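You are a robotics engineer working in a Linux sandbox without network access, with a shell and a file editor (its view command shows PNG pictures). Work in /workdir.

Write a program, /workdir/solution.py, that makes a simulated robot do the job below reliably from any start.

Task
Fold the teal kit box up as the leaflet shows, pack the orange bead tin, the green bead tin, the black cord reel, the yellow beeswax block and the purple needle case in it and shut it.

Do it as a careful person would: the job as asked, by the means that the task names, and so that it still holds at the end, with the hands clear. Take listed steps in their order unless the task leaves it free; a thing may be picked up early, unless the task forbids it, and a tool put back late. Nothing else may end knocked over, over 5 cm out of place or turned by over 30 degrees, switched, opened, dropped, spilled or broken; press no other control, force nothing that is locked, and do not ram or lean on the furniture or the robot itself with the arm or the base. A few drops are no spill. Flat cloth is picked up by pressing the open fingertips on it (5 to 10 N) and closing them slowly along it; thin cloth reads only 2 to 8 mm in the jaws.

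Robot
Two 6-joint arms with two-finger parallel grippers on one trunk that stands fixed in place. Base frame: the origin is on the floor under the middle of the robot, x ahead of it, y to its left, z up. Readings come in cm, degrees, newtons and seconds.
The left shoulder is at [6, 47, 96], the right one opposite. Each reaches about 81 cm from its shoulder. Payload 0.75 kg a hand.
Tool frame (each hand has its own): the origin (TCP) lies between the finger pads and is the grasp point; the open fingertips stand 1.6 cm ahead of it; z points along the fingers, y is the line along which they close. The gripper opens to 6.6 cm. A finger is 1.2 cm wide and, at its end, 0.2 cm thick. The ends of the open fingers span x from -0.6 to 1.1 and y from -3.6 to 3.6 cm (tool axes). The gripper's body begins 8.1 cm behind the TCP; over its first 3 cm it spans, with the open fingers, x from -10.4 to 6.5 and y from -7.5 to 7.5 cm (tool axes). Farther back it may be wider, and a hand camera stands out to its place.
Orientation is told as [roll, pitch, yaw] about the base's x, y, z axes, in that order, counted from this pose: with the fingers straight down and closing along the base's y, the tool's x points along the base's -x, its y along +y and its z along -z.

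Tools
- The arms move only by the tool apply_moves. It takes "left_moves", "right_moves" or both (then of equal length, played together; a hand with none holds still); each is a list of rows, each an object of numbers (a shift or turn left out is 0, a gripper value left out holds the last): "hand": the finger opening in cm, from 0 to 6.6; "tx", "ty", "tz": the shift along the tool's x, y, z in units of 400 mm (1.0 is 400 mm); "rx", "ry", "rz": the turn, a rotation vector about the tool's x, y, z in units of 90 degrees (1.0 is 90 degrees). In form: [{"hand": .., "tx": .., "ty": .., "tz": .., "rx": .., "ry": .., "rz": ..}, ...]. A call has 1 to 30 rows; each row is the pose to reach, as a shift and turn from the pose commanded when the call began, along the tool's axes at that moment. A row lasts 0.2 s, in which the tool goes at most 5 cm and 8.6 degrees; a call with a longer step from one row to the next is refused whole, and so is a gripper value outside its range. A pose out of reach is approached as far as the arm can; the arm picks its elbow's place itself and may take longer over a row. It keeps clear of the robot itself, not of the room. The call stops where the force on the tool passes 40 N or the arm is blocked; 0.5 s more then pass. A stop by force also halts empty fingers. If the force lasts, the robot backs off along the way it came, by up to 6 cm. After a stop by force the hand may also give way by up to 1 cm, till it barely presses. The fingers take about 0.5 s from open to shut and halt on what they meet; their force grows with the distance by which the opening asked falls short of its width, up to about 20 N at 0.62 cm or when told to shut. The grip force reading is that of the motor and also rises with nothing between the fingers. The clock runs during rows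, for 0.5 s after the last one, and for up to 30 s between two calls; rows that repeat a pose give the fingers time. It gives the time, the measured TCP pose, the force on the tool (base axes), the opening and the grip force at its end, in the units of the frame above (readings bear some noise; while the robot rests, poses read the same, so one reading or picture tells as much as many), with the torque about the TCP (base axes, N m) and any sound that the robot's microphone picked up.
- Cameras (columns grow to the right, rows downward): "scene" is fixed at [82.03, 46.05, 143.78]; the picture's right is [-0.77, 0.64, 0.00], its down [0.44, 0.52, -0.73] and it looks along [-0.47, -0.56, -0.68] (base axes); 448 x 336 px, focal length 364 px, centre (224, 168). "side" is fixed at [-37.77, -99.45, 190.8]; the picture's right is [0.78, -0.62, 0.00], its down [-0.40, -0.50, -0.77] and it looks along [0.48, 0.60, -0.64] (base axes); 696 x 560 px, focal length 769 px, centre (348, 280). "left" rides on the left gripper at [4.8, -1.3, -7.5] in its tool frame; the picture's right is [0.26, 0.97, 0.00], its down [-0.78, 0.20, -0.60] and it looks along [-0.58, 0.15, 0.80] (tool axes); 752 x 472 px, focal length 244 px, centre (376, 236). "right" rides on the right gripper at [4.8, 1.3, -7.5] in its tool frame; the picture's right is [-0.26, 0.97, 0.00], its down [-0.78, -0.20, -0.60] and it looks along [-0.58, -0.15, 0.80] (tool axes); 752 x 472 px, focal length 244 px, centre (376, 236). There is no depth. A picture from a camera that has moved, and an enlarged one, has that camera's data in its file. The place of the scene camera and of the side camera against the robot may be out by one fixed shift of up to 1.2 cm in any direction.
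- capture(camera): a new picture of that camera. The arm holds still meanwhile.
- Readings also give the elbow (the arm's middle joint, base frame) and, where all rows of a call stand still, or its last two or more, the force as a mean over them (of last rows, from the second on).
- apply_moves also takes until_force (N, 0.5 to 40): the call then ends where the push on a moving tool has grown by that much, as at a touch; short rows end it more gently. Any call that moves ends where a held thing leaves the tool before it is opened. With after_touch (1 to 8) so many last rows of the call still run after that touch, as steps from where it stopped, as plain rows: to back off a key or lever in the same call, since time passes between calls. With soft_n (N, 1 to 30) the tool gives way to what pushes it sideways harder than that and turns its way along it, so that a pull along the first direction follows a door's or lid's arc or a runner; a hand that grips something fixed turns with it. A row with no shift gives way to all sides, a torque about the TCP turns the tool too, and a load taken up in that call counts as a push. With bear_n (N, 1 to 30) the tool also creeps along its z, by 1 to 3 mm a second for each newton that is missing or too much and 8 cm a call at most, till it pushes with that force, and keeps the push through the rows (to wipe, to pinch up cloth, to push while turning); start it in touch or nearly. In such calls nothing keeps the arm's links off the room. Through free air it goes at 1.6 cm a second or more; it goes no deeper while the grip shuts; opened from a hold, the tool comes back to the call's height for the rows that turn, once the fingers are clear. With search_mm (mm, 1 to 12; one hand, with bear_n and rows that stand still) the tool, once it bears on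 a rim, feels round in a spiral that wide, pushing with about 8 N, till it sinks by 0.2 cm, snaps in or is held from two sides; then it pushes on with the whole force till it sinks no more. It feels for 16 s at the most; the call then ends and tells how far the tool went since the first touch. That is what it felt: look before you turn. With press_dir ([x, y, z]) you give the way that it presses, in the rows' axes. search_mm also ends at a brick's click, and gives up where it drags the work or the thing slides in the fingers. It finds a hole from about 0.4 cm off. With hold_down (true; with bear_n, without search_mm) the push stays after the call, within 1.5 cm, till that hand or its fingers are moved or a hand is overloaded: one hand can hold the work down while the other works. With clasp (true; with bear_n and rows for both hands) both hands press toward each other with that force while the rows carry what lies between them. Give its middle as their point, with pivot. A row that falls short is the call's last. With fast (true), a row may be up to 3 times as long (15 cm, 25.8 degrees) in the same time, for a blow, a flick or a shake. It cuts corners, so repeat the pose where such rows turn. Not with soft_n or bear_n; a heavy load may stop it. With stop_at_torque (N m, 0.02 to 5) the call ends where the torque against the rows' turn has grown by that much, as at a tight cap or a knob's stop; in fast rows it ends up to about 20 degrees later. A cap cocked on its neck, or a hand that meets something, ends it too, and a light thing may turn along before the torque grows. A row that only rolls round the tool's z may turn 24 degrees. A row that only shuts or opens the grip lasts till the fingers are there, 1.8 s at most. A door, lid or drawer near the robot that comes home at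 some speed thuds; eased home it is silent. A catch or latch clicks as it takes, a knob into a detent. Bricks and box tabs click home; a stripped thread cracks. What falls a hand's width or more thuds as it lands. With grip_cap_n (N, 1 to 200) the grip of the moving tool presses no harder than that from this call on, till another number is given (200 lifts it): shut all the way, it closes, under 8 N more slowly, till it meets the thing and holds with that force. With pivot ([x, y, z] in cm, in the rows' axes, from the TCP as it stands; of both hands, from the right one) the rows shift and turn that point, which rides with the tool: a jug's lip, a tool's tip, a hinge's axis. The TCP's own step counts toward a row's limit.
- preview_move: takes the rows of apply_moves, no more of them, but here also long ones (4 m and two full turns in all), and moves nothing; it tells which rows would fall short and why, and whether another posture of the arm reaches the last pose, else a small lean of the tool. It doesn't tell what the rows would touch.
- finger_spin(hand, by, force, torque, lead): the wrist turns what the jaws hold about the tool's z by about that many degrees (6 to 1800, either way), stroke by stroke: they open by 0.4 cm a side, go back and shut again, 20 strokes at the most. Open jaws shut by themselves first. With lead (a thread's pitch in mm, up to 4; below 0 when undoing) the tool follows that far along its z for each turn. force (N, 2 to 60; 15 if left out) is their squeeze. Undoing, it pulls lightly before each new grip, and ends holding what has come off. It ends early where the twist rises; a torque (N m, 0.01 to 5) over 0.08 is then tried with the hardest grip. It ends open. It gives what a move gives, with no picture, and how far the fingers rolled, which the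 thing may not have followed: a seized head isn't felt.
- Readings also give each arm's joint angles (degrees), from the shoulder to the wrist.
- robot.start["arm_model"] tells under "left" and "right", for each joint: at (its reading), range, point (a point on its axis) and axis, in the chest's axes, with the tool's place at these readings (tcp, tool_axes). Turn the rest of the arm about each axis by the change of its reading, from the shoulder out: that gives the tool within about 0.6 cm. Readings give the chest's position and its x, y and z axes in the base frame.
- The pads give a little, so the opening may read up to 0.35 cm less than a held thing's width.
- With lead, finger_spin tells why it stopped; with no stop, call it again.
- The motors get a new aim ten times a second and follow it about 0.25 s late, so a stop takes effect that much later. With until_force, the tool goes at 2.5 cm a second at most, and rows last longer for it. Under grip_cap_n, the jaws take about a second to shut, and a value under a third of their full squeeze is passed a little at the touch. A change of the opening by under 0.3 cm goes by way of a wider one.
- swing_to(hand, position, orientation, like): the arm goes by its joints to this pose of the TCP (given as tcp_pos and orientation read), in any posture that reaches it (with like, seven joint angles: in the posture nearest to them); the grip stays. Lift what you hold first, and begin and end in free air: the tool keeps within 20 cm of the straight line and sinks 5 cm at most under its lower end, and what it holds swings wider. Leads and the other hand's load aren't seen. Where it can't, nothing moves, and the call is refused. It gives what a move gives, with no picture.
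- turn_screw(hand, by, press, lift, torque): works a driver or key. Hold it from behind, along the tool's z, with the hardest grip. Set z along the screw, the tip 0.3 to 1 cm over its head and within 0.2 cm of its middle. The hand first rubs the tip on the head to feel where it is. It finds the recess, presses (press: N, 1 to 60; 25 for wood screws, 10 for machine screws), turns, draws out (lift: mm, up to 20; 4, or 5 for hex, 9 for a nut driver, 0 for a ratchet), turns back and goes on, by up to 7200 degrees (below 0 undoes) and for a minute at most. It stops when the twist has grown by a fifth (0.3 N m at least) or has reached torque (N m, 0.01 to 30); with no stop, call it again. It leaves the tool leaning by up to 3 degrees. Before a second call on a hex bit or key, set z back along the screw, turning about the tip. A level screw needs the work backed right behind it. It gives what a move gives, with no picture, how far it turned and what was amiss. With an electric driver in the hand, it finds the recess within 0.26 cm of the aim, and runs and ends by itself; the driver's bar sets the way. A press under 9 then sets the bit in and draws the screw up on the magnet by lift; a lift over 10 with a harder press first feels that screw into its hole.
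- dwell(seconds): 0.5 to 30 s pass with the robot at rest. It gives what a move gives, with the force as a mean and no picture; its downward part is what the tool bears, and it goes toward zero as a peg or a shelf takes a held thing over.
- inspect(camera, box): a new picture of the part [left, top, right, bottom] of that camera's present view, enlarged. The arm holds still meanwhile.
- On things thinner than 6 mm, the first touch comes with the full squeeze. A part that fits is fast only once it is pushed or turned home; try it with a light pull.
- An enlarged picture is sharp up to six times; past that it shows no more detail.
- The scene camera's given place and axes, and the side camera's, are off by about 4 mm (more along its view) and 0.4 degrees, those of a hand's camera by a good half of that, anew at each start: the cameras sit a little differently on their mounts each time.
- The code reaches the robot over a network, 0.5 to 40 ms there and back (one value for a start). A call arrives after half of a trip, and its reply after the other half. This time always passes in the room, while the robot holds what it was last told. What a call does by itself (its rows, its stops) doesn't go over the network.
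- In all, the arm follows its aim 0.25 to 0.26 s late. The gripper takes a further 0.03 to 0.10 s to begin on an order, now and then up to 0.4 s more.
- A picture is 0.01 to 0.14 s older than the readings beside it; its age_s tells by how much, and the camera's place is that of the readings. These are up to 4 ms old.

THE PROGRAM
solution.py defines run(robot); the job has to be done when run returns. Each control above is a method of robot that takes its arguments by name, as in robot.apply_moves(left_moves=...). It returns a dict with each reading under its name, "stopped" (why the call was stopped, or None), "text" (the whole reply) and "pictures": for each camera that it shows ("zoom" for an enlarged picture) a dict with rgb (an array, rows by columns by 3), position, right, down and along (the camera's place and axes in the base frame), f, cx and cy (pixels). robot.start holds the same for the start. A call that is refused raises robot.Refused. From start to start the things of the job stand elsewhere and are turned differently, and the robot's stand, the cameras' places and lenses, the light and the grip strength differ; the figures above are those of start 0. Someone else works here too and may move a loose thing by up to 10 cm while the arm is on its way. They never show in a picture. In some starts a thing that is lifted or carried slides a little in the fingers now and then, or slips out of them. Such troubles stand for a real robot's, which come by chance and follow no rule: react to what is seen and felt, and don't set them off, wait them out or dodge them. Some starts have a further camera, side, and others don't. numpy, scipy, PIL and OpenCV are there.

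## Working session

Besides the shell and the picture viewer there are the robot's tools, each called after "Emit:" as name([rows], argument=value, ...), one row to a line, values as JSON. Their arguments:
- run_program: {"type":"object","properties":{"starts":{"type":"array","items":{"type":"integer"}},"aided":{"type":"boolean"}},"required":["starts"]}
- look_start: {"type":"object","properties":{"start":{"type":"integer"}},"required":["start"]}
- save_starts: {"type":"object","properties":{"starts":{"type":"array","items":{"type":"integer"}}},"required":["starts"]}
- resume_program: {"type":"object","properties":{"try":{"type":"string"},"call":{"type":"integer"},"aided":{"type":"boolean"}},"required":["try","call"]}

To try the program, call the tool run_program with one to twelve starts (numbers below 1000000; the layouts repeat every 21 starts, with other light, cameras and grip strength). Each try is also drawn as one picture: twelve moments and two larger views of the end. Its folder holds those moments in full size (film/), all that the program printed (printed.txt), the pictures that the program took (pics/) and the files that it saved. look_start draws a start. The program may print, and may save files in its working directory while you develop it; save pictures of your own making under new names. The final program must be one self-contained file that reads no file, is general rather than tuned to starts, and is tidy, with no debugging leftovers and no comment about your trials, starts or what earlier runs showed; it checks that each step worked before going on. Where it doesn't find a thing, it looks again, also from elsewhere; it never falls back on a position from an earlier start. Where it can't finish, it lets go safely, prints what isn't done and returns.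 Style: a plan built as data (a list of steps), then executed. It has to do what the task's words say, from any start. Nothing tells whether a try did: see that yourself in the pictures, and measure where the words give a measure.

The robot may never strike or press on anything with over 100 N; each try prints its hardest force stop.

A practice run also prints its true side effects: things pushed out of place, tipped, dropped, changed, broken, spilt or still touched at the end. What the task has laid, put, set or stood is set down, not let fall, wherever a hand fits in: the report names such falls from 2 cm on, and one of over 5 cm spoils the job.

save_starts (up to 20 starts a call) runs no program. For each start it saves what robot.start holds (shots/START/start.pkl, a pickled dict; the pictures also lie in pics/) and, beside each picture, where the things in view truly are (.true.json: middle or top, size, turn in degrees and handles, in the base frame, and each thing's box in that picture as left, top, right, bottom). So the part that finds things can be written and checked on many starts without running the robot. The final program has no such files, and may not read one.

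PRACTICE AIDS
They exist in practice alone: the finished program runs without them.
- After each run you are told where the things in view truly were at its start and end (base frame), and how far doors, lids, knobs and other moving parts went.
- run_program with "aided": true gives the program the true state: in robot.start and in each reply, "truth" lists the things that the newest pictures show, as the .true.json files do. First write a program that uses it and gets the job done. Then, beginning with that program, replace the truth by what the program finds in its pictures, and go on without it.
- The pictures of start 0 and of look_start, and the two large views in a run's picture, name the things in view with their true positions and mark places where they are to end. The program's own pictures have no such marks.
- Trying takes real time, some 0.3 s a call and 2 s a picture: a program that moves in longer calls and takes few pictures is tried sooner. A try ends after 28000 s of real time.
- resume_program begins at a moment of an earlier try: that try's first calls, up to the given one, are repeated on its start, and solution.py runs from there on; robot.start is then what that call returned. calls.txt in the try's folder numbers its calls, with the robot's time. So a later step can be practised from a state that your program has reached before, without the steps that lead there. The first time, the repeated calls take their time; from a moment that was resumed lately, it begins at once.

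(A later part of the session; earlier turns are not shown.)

```bash
cd /workdir && cat src/d_tasks.py
```

```text
# ---------------------------------------------------------------- the tasks

class Section:
    """The upright plane across a crease; a spot in it is (outward from the crease, above the table).

    At a positive tilt the hand leans inward and its outer finger is the higher one.
    `flip` is 1 or -1 and tells which way round the hand is turned.
    """

    def __init__(self, box, at, out, flip):
        self.box, self.origin, self.out, self.flip = box, box.at(*at), box.axes @ [*out, 0], flip

    def middle(self, spot, tilt, grip=None, press=0, offset=0):
        rot = turn(np.cross(self.out, UP) * tilt) @ aim_tool(-UP, -self.out * self.flip)
        return Way(self.origin + self.out * spot[0] + UP * spot[1], rot, TIPS + Y * self.flip * offset, grip, -UP * press)

    def inner(self, spot, tilt, width, press=0):
        return self.middle(spot, tilt, width, press, width / 2)

    def outer(self, spot, tilt, width, press=0):
        return self.middle(spot, tilt, width, press, -width / 2)

    def astride(self, inner, outer, press=0):
        line = np.subtract(outer, inner)
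        return self.middle(inner + line / 2, bearing(line), norm(line), press)

    def tips(self, arm):
        """Where the inner and the outer fingertip really are."""
        points = [arm.where(TIPS + Y * self.flip * side * arm.width / 2).point for side in (1, -1)]
        return (np.array(points) - self.origin) @ np.column_stack([self.out, UP])


def along_card(*links, face=CARD / 2):
    """The spot on the card's outer face at the end of (length, angle) links from a crease."""
    spot, direction = np.array([0, CARD / 2]), 0
    for length, angle in links:
        direction += angle
        spot = spot + length * heading(direction)
    return spot + face * heading(direction - 90)


UPRIGHT, LOCKED = 80, {'front wall': 89.5, 'wall top': 83, 'inner wall': 96}  # only the tabs keep the wall upright


def sprung_back(peak):
    """The angle at which a crease comes to rest after it was bent this far."""
    return 0.58 * (peak - 13)


class Task:
    """Something to be done to the box, attempted until `done` holds for what the cameras show.

    `course` gives, for each arm, the waypoints that decide where the box has to stand,
    and `outcome` the angles that the creases should have afterwards. Things in its way
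    are put `ASIDE` so far from the middle of the workplace.
    """
    choices, outcome, tries = (1, -1), {}, 4
    KEEP_FREE, ASIDE = np.zeros((0, 3)), 43

    def course(self, box, choice):
        return {}


class Fold(Task):
    """Turns a panel up and well past its goal, so that it springs back to it.

    That takes up to three goes: cracking the flat crease, turning the panel over in a pinch,
    and pressing it down farther than a pinching hand can lean.
    """
    tries, SPAN, STEEP, PINCHED = 10, 6.3, 42, 132

    def __init__(self, name, at, out, length, peak, least):
        self.name, self.at, self.out, self.length = name, at, out, length
        self.peak, self.least, self.dwell = peak, least, 0
        self.outcome = {name: sprung_back(peak)}

    def angle(self, box):
        return sum(box[name] for name in self.outcome)

    def done(self, job):
        return self.angle(job.box) >= self.least

    def course(self, box, flip):
        section, length, pinched = Section(box, self.at, self.out, flip), self.length, min(self.peak, self.PINCHED)
        return {'left': [section.outer((length + 1, 8), -4, self.SPAN), section.outer((length + 1, 0.3), -22, 4),
                         section.outer((length + 0.5, 0), -4, self.SPAN), section.inner((length - self.SPAN, CARD), self.STEEP, 5.6),
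                         section.outer(along_card((length - 1.6, pinched)), pinched - 90, 0.3),
                         *[section.inner((-4.8, CARD), self.STEEP, 2.5)] * (self.peak > pinched)]}

    def attempt(self, job, flip):
        section, angle = Section(job.box, self.at, self.out, flip), self.angle(job.box)
        if angle < 17:
            self.crack(job, section, angle)
            return {self.name: 27}
        if angle < 55 or self.peak <= self.PINCHED:
            peak = self.turn_over(job, section, angle)
        else:
            peak = self.press_over(job, section, angle)
        if peak == self.peak:
            self.least, self.dwell = self.least - 2, min(30, self.dwell + 10)
        return {self.name: sprung_back(peak)}

    def crack(self, job, section, angle):
        """The inner finger holds the card down; the outer one bears on the edge and levers it up."""
        arm, span = job.left, self.SPAN
        edge = along_card((self.length, angle))[0]
        reach, tilt = edge + 0.6, -2.4
        job.travel(arm, section.outer((reach, 8), -4.5, span))
        arm.move(section.outer((reach, 1), -4.5, span))
        arm.move(section.outer((reach, 0.15), -4.5, span), step=0.4, hold=1)
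        arm.bear(section.outer((reach, 0), -4.5, span), press=2, hold=2)
        for nudge in (1.2, 0.5, 0.5, 0.5):
            if section.tips(arm)[1, 0] < edge:
                break
            arm.bear(*[section.outer((reach - nudge * t, 0), -4.5, span) for t in (0.3, 0.6, 1)], press=2, hold=2)
            reach -= nudge
        pin = (reach - span, CARD)
        arm.bear(section.outer((reach, 0), -3.4, span), section.inner(pin, tilt, span), press=10, hold=1)
        for steepest in (14, self.STEEP) if angle < 6 else (self.STEEP,):
            for _ in range(3):
                arm.bear(section.inner(pin, tilt, span), press=20, hold=3)
                step = np.diff(section.tips(arm)[:, 1])[0] + CARD - 0.02
                if abs(step) < 0.05:
                    break
                tilt -= np.clip(np.degrees(step / span), -1, 1)
            arm.bear(section.inner(pin, tilt, span).opened(edge - 0.45), press=20, hold=5, grip_cap_n=12)
            job.note('shut', section.tips(arm))
            behind = span - self.length
            arm.bear(*[section.inner((pin[0], CARD + 0.2 * sin(max(t, 0))), t,
                                     behind * cos(t) + np.sqrt(self.length ** 2 - (behind * sin(t)) ** 2)).opened(None)
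                       for t in (*(tilt + np.arange(0.7, 3, 0.7)), *np.arange(2, steepest + 2.5, 2.5))], press=20, hold=4)
            job.note('tilt', section.tips(arm))
            pin = (section.tips(arm)[0, 0], CARD)
            if steepest < self.STEEP:
                arm.bear(section.inner(pin, steepest, WIDE), section.inner(pin, tilt + 1, WIDE), press=20, hold=1)
                span = WIDE
        arm.bear(arm.way.opened(None), press=5, hold=3)
        arm.bear(*[section.inner(pin, self.STEEP, width) for width in np.linspace(arm.width, WIDE, 6)], press=5)
        arm.rise(9)

    def turn_over(self, job, section, angle):
        """Scoops up the raised edge, pinches the panel, turns it and eases it back."""
        arm, edge, peak = job.left, along_card((self.length, angle)), min(self.peak, self.PINCHED)
        first = np.clip(angle + 35, 68, 90)
        low, tilt = max(0.3, edge[1] - 1.9 * sin(first)), first - 90
        hold_at = self.length - (edge[1] - low) / sin(first)
        scoop = (edge[0] - (edge[1] - low) / np.tan(np.radians(first - 5)) - 0.2, low)

        def pinched(at_angle, force):
            return section.outer(along_card((hold_at, at_angle)), at_angle - 90, 0.3, force).opened(0)

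        job.travel(arm, section.outer(edge + (1.5, 6), tilt, 4))
        arm.move(section.outer((edge[0] + 1.2, edge[1] + 3), tilt, 4), section.outer((edge[0] + 1, low + 1.2), tilt, 4))
        arm.move(section.outer((edge[0] + 0.6, low), tilt, 4), section.outer(scoop, tilt, 4), step=0.4, hold=1)
        job.note('scoop', section.tips(arm))
        arm.move(*[section.outer(scoop, tilt, width) for width in (3.1, 2.2, 1.4)],
                 section.outer(np.add(scoop, (0, 0.2)), tilt, 1).opened(0), hold=1, grip_cap_n=200)
        job.note('grip', section.tips(arm))
        arm.move(*[pinched(a, 3) for a in np.linspace(first, peak, 9)], hold=1)
        job.note('turned', section.tips(arm))
        if self.dwell and peak == self.peak:
            arm.wait(self.dwell)
        arm.move(*[pinched(a, 1) for a in np.linspace(peak, sprung_back(peak) + 8, 8)])
        arm.move(pinched(sprung_back(peak) + 8, 0).opened(4.5), hold=1)
        arm.rise(9)
        return peak

    def press_over(self, job, section, angle):
        """The inner finger holds the card down far behind the crease; the outer one closes on the panel."""
        arm, edge, peak = job.left, along_card((self.length, angle)), self.peak
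        pin = (max(edge[0] + 0.3 - WIDE, -5), CARD)
        angles = np.linspace(angle, peak, 80)
        edges = np.array([along_card((self.length, a)) for a in angles]) - pin
        up_pad = np.interp(angles, [angle, angle + 30], [edges[0, 1], 1.2])
        tilts = np.minimum(self.STEEP, bearing(edges.T) - np.degrees(np.arcsin(up_pad / norm(edges, axis=1))))
        by_pad = np.sum(edges.T * (heading(tilts) - 0.087 * heading(tilts + 90)), 0)
        by_tip = np.sum(edges.T * heading(angles - 90), 0) / np.maximum(0.5, cos(angles - 90 - tilts))
        widths = np.where(angles > tilts + 85, np.maximum(by_pad, by_tip), by_pad)
        rows = np.cumsum(np.maximum(abs(np.gradient(tilts)) / 2.5, abs(np.gradient(widths)) / 0.2))
        picks, narrowest = np.searchsorted(rows, np.arange(rows[-1], 0, -1)[::-1]), widths[-1] - 0.3
        grips = narrowest + np.floor(np.maximum(0, widths - 0.7 - narrowest) / 0.32) * 0.32

        above = section.outer((edge[0] + 0.6, 8), 0, WIDE)
        job.travel(arm, above)
        arm.move(above, section.outer((edge[0] + 0.6, 1.5), 0, WIDE))
        arm.move(section.inner((pin[0], 0.45), 0, WIDE), step=0.5, hold=1)
        arm.bear(section.inner(pin, 0, WIDE), press=18, hold=3)
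        arm.bear(section.inner(pin, 0, widths[0]).opened(grips[0]), press=18, hold=1, grip_cap_n=18)
        job.note('shut', section.tips(arm))
        arm.bear(*[section.inner((pin[0], CARD + 0.2 * sin(tilts[i])), tilts[i], widths[i]).opened(grips[i]) for i in picks],
                 press=18, hold=4)
        job.note('stroke', widths[-1], section.tips(arm))
        if self.dwell:
            arm.wait(self.dwell)
        pin = (section.tips(arm)[0, 0], CARD)
        arm.bear(arm.way.opened(None), press=10, hold=2)
        arm.bear(*[section.inner(pin, tilts[-1], width) for width in np.arange(WIDE, arm.width, -0.6)[::-1]],
                 section.inner(pin, 12, WIDE), press=10, hold=1)
        arm.rise(9)
        return peak


class WallTop(Fold):
    """Works the crease above the front wall, as only its spring drives the tabs into their slots later.

    The inner wall's own crease has to stay stiff for that, so the panel is pressed over by its edge, never pinched.
    """
    tries = 12

    def __init__(self):
        super().__init__('wall top', (0, -10.7), (0, -1), 4.8, 122, 51)
        self.outcome, self.PINCHED = {'wall top': 56, 'inner wall': 0}, 70

    def attempt(self, job, flip):
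        section, angle = Section(job.box, self.at, self.out, flip), self.angle(job.box)
        if angle < 21:
            self.crack(job, section, angle)
            return {'wall top': 10 + angle, 'inner wall': 0}
        self.press_over(job, section, angle)
        self.least -= angle > 42
        return self.outcome


class Ear(Task):
    """One fingertip stands on the base like a compass's point; the other sweeps the ear in."""
    tries, PIVOT = 7, (1.7, -4.0)
    SWEEP = densify([(136, 6.6, -16, 9), (105, 6.6, -16, 9), (80, 6.6, 3, 10), (76, 6.2, 6, 10), (66, 5.0, 13, 9),
                     (56, 3.7, 16, 9), (43, 2.0, 18, 8), (27, 0.6, 20, -4)], (5.1, 0.48, 5, 4.1))

    def __init__(self, side, end, least, dwell):
        self.name, self.least, self.dwell = f'{side} {end} ear', least, dwell
        self.corner = np.array([-1 if side == 'left' else 1, -1 if end == 'front' else 1])
        self.outcome = {self.name: least + 3}

    def done(self, job):
        return job.box[self.name] >= self.least

    def ways(self, box, flip):
        inward, onward = box.axes @ X * -self.corner[0], box.axes @ Y * self.corner[1]
        pivot = box.at(*self.corner * (8.65, 6.1)) + inward * self.PIVOT[0] + onward * self.PIVOT[1]
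        ways = []
        for angle, width, lean, tilt in self.SWEEP:
            out, ahead = inward * cos(angle) + onward * sin(angle), inward * sin(angle) - onward * cos(angle)
            rot = turn(np.cross(out, UP) * tilt) @ turn(np.cross(UP, ahead) * lean) @ aim_tool(-UP, -out * flip)
            ways.append(Way(pivot + UP * (0.3 + 0.6 * abs(sin(lean))), rot, TIPS + Y * flip * width / 2, width))
        return ways

    def course(self, box, flip):
        ways = self.ways(box, flip)
        return {'left': [ways[0].shifted(UP * 8), *ways[::6], ways[-1]]}

    def attempt(self, job, flip):
        arm, ways = job.left, self.ways(job.box, flip)
        begin = 0 if job.box[self.name] < 15 else min(10, int(job.box[self.name] / 9))
        job.travel(arm, ways[begin].shifted(UP * 8))
        arm.move(ways[begin].shifted(UP * 1.5))
        arm.move(ways[begin], step=0.6, hold=1)
        arm.bear(ways[begin], press=20, hold=3)
        job.note('down', arm.where(ways[begin].tip).point - ways[begin].point)
        arm.bear(*ways[begin + 1:], press=20, hold=2)
        job.note('swept')
        if self.dwell:
            arm.wait(self.dwell)
        arm.bear(*ways[:14:-1], press=14)
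        arm.rise(9)
        self.least, self.dwell = self.least - 1.5, min(30, self.dwell + 12)
        return self.outcome


class SteadiedTask(Task):
    """Work for the left hand at a crease, while the right hand holds the box down from the other end."""

    def hold(self, box):
        along = box.axes @ [0, sin(self.SLANT), -cos(self.SLANT)]
        rot = max((aim_tool(along, box.axes @ X * flip) for flip in (1, -1)), key=lambda rot: rot[2, 0])
        return Way(box.at(*self.HOLD_AT), rot, TIPS - X * 0.6, 3.5)

    def section(self, box, flip):
        return Section(box, self.CREASE, (0, np.sign(self.CREASE[1])), flip)

    def course(self, box, flip):
        hold = self.hold(box)
        return {'right': [hold.shifted(UP * 4 - 3 * hold.rot[:, 2]), hold], 'left': self.left_course(self.section(box, flip))}

    def attempt(self, job, flip):
        arm, hold = job.right, self.hold(job.box)
        job.travel(arm, hold.shifted(UP * 4 - 3 * hold.rot[:, 2]))
        for _ in range(3):
            arm.settle(hold.shifted(UP * 0.8), within=0.08, tries=4)
            arm.move(hold.pushing(-UP * self.PRESS), hold=2)
            job.note('hold', arm.where(hold.tip).point - hold.point, arm.load)
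            if arm.where(hold.tip).point[2] > hold.point[2] - 0.8:
                break
            arm.move(hold.shifted(UP * 0.8))
            hold = hold.shifted(job.box.axes @ Y * 0.45)
        else:
            raise Trouble('the right hand finds no hold on the box')
        expected = self.work(job, self.section(job.box, flip))
        self.leave(job)
        return expected or self.outcome

    @staticmethod
    def leave(job, aside=0):
        """Takes the right hand off the box, if it is still there."""
        hold = job.right.way.pushing(ZERO)
        if job.right.way.force.any():
            clear = hold.shifted(UP * 1.2 - 5 * hold.rot[:, 2])
            job.right.move(hold.shifted(UP * 0.8), clear, clear.shifted(np.array([0.3, -1, 0.2]) * aside), step=4)


class FrontTask(SteadiedTask):
    CREASE, HOLD_AT, SLANT, PRESS = (0, -6.4), (0, 3.9, CARD), -38, 18
    CHAIN = ('front wall', 'wall top', 'inner wall')


class RaiseFront(FrontTask):
    """Lifts the front wall by the inner wall, which stands up from its edge, till a fingertip fits under it."""
    name, outcome, tries = 'front wall', {'front wall': 30}, 5

    def done(self, job):
        return job.box['front wall'] > 19

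    @staticmethod
    def pinch(section, wall, top, total, at=2.4, grip=0):
        return section.outer(along_card((4.3, wall), (0.65, top), (at, total - wall - top)), total - 90, 0.3).opened(grip)

    def left_course(self, section):
        return [self.pinch(section, 0, 55, 58, 8), self.pinch(section, 0, 55, 58), self.pinch(section, 62, 40, 106)]

    def work(self, job, section):
        arm, (wall, top, inner) = job.left, (job.box[name] for name in self.CHAIN)
        total = wall + top + inner
        job.travel(arm, self.pinch(section, wall, top, total, 8).shifted(UP), alone=False)
        arm.move(*[self.pinch(section, wall, top, total, at, 3.5) for at in (6, 2.4)], hold=1)
        arm.move(self.pinch(section, wall, top, total), hold=2, grip_cap_n=200)
        job.note('grip', section.tips(arm))
        for poses in (((wall, total, 0), (25, 106, 3)), ((25, 106, 3), (62, 106, 5))):
            arm.move(*[self.pinch(section, w, top, t).pushing(-section.out * push) for w, t, push in densify(poses, (5, 6, 9))], hold=2)
            job.note('lifted', section.tips(arm))
        arm.move(*[self.pinch(section, w, top, t) for w, t in np.linspace((62, 106), (30, 30 + top + inner), 6)])
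        arm.move(self.pinch(section, 30, top, 30 + top + inner, grip=4.5), hold=1)
        arm.rise(13)


class RollOver(FrontTask):
    """Pushes the front wall upright, rolls the inner wall over the ears and squeezes its tabs into their slots."""
    name, outcome, tries = 'inner wall', LOCKED, 7
    HINGE, LEAN, DEPTH = np.array([-0.45, 4.75]), -52, 0.6

    def done(self, job):
        return job.box['front wall'] > UPRIGHT

    def left_course(self, section):
        return [*self.shove(section, 30)[::3], *[section.outer((0, height), 0, 3) for height in (self.DEPTH, 10)]]

    def shove(self, section, wall):
        """Waypoints on which the outer fingertip pushes a half-raised front wall upright."""
        fingers = heading(90 + self.LEAN)
        spot = along_card((4.3, wall)) - fingers * 0.9 if wall < 38 else along_card((3.4, wall))
        return [*[section.outer(spot + shift, self.LEAN, WIDE) for shift in ((1.2, 0) + 6 * fingers, (1.2, 0), (0, 0))],
                *[section.outer(along_card((3.4, angle)), self.LEAN, WIDE).pushing(-section.out * (angle - 30) / 15)
                  for angle in np.linspace(max(wall, 38) + 5, 86, 9)]]

    def rolling(self, section, direction, press):
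        """The outer fingertip is on the front wall, the inner one on the inner wall, which points in a direction."""
        inner = self.HINGE + 3 * heading(direction)
        outer = np.array([np.interp(direction, [205, 235], [0.4, 0.1]), np.interp(direction, [160, 195, 235], [3.3, 2.2, 1.7])])
        return section.inner(inner, min(-8, bearing(outer - inner)), norm(outer - inner), press)

    def work(self, job, section):
        arm, press, ways = job.left, 3, self.shove(section, job.box['front wall'])
        job.travel(arm, ways[0], alone=False)
        arm.move(*ways[1:], step=1.2, hold=2)
        job.note('upright', section.tips(arm))
        arm.move(self.rolling(section, 160, 1).pushing(-section.out * 2), step=0.6, angle=4, hold=1)
        for _ in range(14):
            direction = bearing(section.tips(arm)[0] - self.HINGE) % 360
            job.note('roll', direction, press, section.tips(arm))
            if direction > 225:
                break
            arm.move(self.rolling(section, direction + 13, press), step=0.5, angle=4, hold=1)
            press = min(20, press + 3 * (bearing(section.tips(arm)[0] - self.HINGE) % 360 < direction + 8))
        return self.lock(job, section)

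    def lock(self, job, section):
        """Rocks the squeezing hand, which lifts the tabs over the base till they drop into their slots."""
        arm = job.left
        arm.heard.clear()

        def clicks():
            return ' '.join(arm.heard).count('click')

        def squeezing(tilt, press, pull=0):
            way = section.outer((0.05, self.DEPTH), tilt, max(0.8, arm.width - 0.4)).opened(0)
            return way.pushing(section.out * pull - UP * press)

        arm.settle(section.outer((0.05, self.DEPTH), -5, 2.55, 4), within=0.3, tries=1, grip_cap_n=200)
        job.note('narrow', section.tips(arm))
        arm.move(squeezing(0, 2), hold=3)
        job.note('squeeze', section.tips(arm))
        for count in range(12):
            if clicks() > 1:
                break
            if arm.width > 1.1:
                arm.move(squeezing(-19, 3, min(7, 3 + count)), angle=4, hold=3 + count, grip_cap_n=200)
                job.note('lift', section.tips(arm))
                arm.move(squeezing(0, 3, min(7, 3 + count)), angle=4, hold=2)
            else:
                arm.move(squeezing(-3, 0), hold=3, grip_cap_n=7)
                job.note('ease', section.tips(arm))
                arm.move(squeezing(3, 8), angle=2, hold=3)
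            job.note('rock', section.tips(arm))
        arm.move(section.middle((-0.45, self.DEPTH + 0.4), 0, 4), hold=1, grip_cap_n=200)
        arm.rise(12)
        return self.outcome if clicks() else dict(zip(self.CHAIN, (52, 58, 45)))


class BackTask(SteadiedTask):
    CREASE, HOLD_AT, SLANT, PRESS = (-3.5, 6.4), (5.6, -5.95, 4.5), 54, 12


class RaiseBack(BackTask):
    """Lifts the lid by its flap till the back wall stands upright, and eases it back.

    No thing may lie behind the lid by then, as it would have to be carried high over it.
    """
    name, outcome = 'back wall', {'back wall': 46, 'lid': 3}
    KEEP_FREE, ASIDE = grid_points((-39, 10), (27, 21), 3, 0).reshape(-1, 3), 0

    def done(self, job):
        return job.box['back wall'] >= 35

    @staticmethod
    def flap(section, lift, direction, at, grip=None):
        return section.middle(along_card((16.15, lift), (at, direction - lift), face=0), direction - 90, grip)

    def left_course(self, section):
        return [self.flap(section, *pose) for pose in ((0, 58, 8), (0, 58, 1.9), (46, 98, 1.9), (100, 140, 1.9))]

    def work(self, job, section):
        arm, box = job.left, job.box
        lift = bearing(along_card((4.35, box['back wall']), (11.8, box['lid'])))
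        direction = max(58, box['back wall'] + box['lid'] + box['flap'])
        job.travel(arm, self.flap(section, lift, direction, 8).shifted(UP * 2), alone=False)
        arm.move(self.flap(section, lift, direction, 5.5, 3), self.flap(section, lift, direction, 1.9, 3), hold=1)
        arm.move(self.flap(section, lift, direction, 1.9, 0), hold=2)
        job.note('grip', section.tips(arm))
        arm.move(*[self.flap(section, *pose, 1.9) for pose in np.linspace((lift, direction), (100, 140), 20)], hold=6)
        job.note('raised', section.tips(arm))
        arm.move(*[self.flap(section, *pose, 1.9) for pose in np.linspace((100, 140), (48, 101), 10)])
        arm.move(self.flap(section, 48, 101, 1.9, 4), hold=1)
        arm.move(self.flap(section, 48, 101, 8, WIDE))


class Shut(BackTask):
    """Pushes the lid over from behind, pinches the flap in under it, leads it down into the box and presses it home.

    The flap is bent in while the lid stands steep, as the back wall would give way to that later.
    """
    name, outcome = 'lid', {'back wall': 89, 'lid': 93, 'flap': 86}
    ON_LID, ON_FLAP, BENT, STEEP = 2.6, 2.3, 118, 118
    HOME = (((-11.9, 5.15), (-9.1, 6.0)), ((-12.8, 5.3), (-9.15, 5.4)), ((-12.9, 5.4), (-9.2, 4.6)))

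    def done(self, job):
        return job.box['back wall'] > 78 and job.box['back wall'] + job.box['lid'] > 174 and job.box['flap'] > 60

    def spots(self, box, direction, flap):
        """The fingertips' spots on the flap and on the lid, and their crease, with the lid pushed round to a direction."""
        wall, lid = box['back wall'], box['lid']
        wall = min(90, wall + (direction - wall - lid) * 1.15 / (1 + 0.7 * (18 + lid) / (18 + wall)))
        links = (4.35, wall), (11.8, direction - wall)
        return along_card(*links, (self.ON_FLAP, flap)), along_card(*links, (-self.ON_LID, 0)), along_card(*links)

    def behind(self, section, direction, width=WIDE):
        inner, outer, crease = self.spots(section.box, direction, max(35, section.box['flap']))
        tilt = np.interp(direction, [80, 105], [0, max(-48, bearing(outer - inner) - 8)])
        return section.outer(outer if direction > 90 else crease - (0, self.ON_LID), tilt, width)

    def pinch(self, section, direction, flap=BENT):
        way = section.astride(*self.spots(section.box, direction, flap)[:2], press=1.5)
        return way.opened(way.grip - np.interp(flap, [55, 105], [0, 0.25]))

    def left_course(self, section):
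        return [self.behind(section, 46).shifted(UP * 9), *[self.behind(section, angle) for angle in (46, 80, 105, self.STEEP)],
                *[self.pinch(section, angle) for angle in (self.STEEP, 144, 168)], section.astride(*self.HOME[-1])]

    def bend_flap(self, job, section, direction):
        """Gets the flap and the lid between the fingertips, bent so far that they don't slip out."""
        arm, first = job.left, self.behind(section, direction)
        for count in range(3):
            arm.settle(first, within=0.15, tries=2)
            job.note('over', section.tips(arm))
            ways = [self.pinch(section, direction, flap) for flap in np.linspace(section.box['flap'], self.BENT, 200)]
            ways = [min(ways, key=lambda way: abs(way.grip - grip)) for grip in np.arange(ways[-1].grip, ways[0].grip, 0.34)[::-1]]
            arm.move(self.behind(section, direction, ways[0].grip + 0.7), hold=1)
            for way in ways:
                arm.move(way.shifted(-UP * 0.2 * count), hold=1)
                job.note('bend', section.tips(arm))
            if arm.squeeze > 2.5:
                return
        raise Trouble('the flap slips from the fingers')

    def lead(self, job, section, first, last):
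        arm = job.left
        arm.settle(*[self.pinch(section, angle).opened(None) for angle in np.linspace(first, last, 7)], within=0.25, tries=1)
        job.note('lead', last, section.tips(arm))
        if arm.squeeze < 1.5 or norm(arm.where().point - arm.way.point) > 1:
            raise Trouble("the lid doesn't follow the fingers")

    def work(self, job, section):
        arm, first = job.left, job.box['back wall'] + job.box['lid']
        steep, start = max(self.STEEP, first + 8), self.behind(section, first).shifted(section.out * 1.4)
        job.travel(arm, start.shifted(-10 * start.rot[:, 2]), alone=False)
        arm.move(start, *[self.behind(section, angle) for angle in np.linspace(first, steep, 20)])
        self.bend_flap(job, section, steep)
        self.lead(job, section, steep, 132)
        self.lead(job, section, 132, 144)
        self.leave(job, 18)
        self.lead(job, section, 144, 158)
        self.lead(job, section, 158, 168)
        for spots in self.HOME:
            arm.settle(section.astride(*spots, press=4), within=0.25, tries=1)
            job.note('home', section.tips(arm))
        arm.move(arm.way.shifted(-UP * 0.4).pushing(-UP * 11), hold=2)
        arm.wait(8)
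        job.note('pressed', section.tips(arm))
        arm.move(arm.way.shifted(UP * 1.5).pushing(ZERO), hold=1)
        arm.rise(18)


class Pack(Task):
    """Puts a thing in its slot, by way of a nearer spot on the table if need be."""
    tries = 7

    def __init__(self, thing):
        self.thing, self.name = thing, thing.name

    def done(self, job):
        return job.inside(self.thing)

    def attempt(self, job, _):
        x, y, angle = self.thing.slot
        slots = np.array([(*job.box.at(x, y)[:2], job.box.place[2] + angle + half, 0) for half in (0, 180)])
        if not job.transfer(self.thing, slots, CARD):
            spots = job.free_spots(self.thing, job.box.points(FACES))
            spots[:, 3] += norm(spots[:, :2] - (33, job.box.place[1] - 4), axis=1) / 2
            if not job.transfer(self.thing, spots, 0):
                raise Trouble(f'no hand can take the {self.name}')
        return {}


def side_panel(side):
    sign = -1 if side == 'left' else 1
    return Fold(f'{side} side', (8.65 * sign, 0), (sign, 0), 4.35, 152, 83)


def wing(side):
    sign = -1 if side == 'left' else 1
    return Fold(f'{side} wing', (8.2 * sign, 18), (sign, 0), 3.55, 159, 87)


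def make_plan():
    """The leaflet's steps and the packing; within a step the order is free."""
    sides = ('left', 'right')
    return [
        ('raise the sides', [side_panel(side) for side in sides]),
        ('turn the ears in', [Ear(side, 'front', 73, 0) for side in sides] + [Ear(side, 'back', 84, 12) for side in sides]),
        ('crease the wall top', [WallTop()]),
        ('raise the front wall', [RaiseFront()]),
        ('roll the inner wall over', [RollOver()]),
        ('turn the wings and the flap in', [wing(side) for side in sides]
         + [Fold('flap', (0, 22.55), (0, 1), 3.6, 110, 48)]),
        ('raise the back wall', [RaiseBack()]),
        *[(f'pack the {thing.name}', [Pack(thing)]) for thing in THINGS],
        ('shut the lid', [Shut()]),
    ]
```

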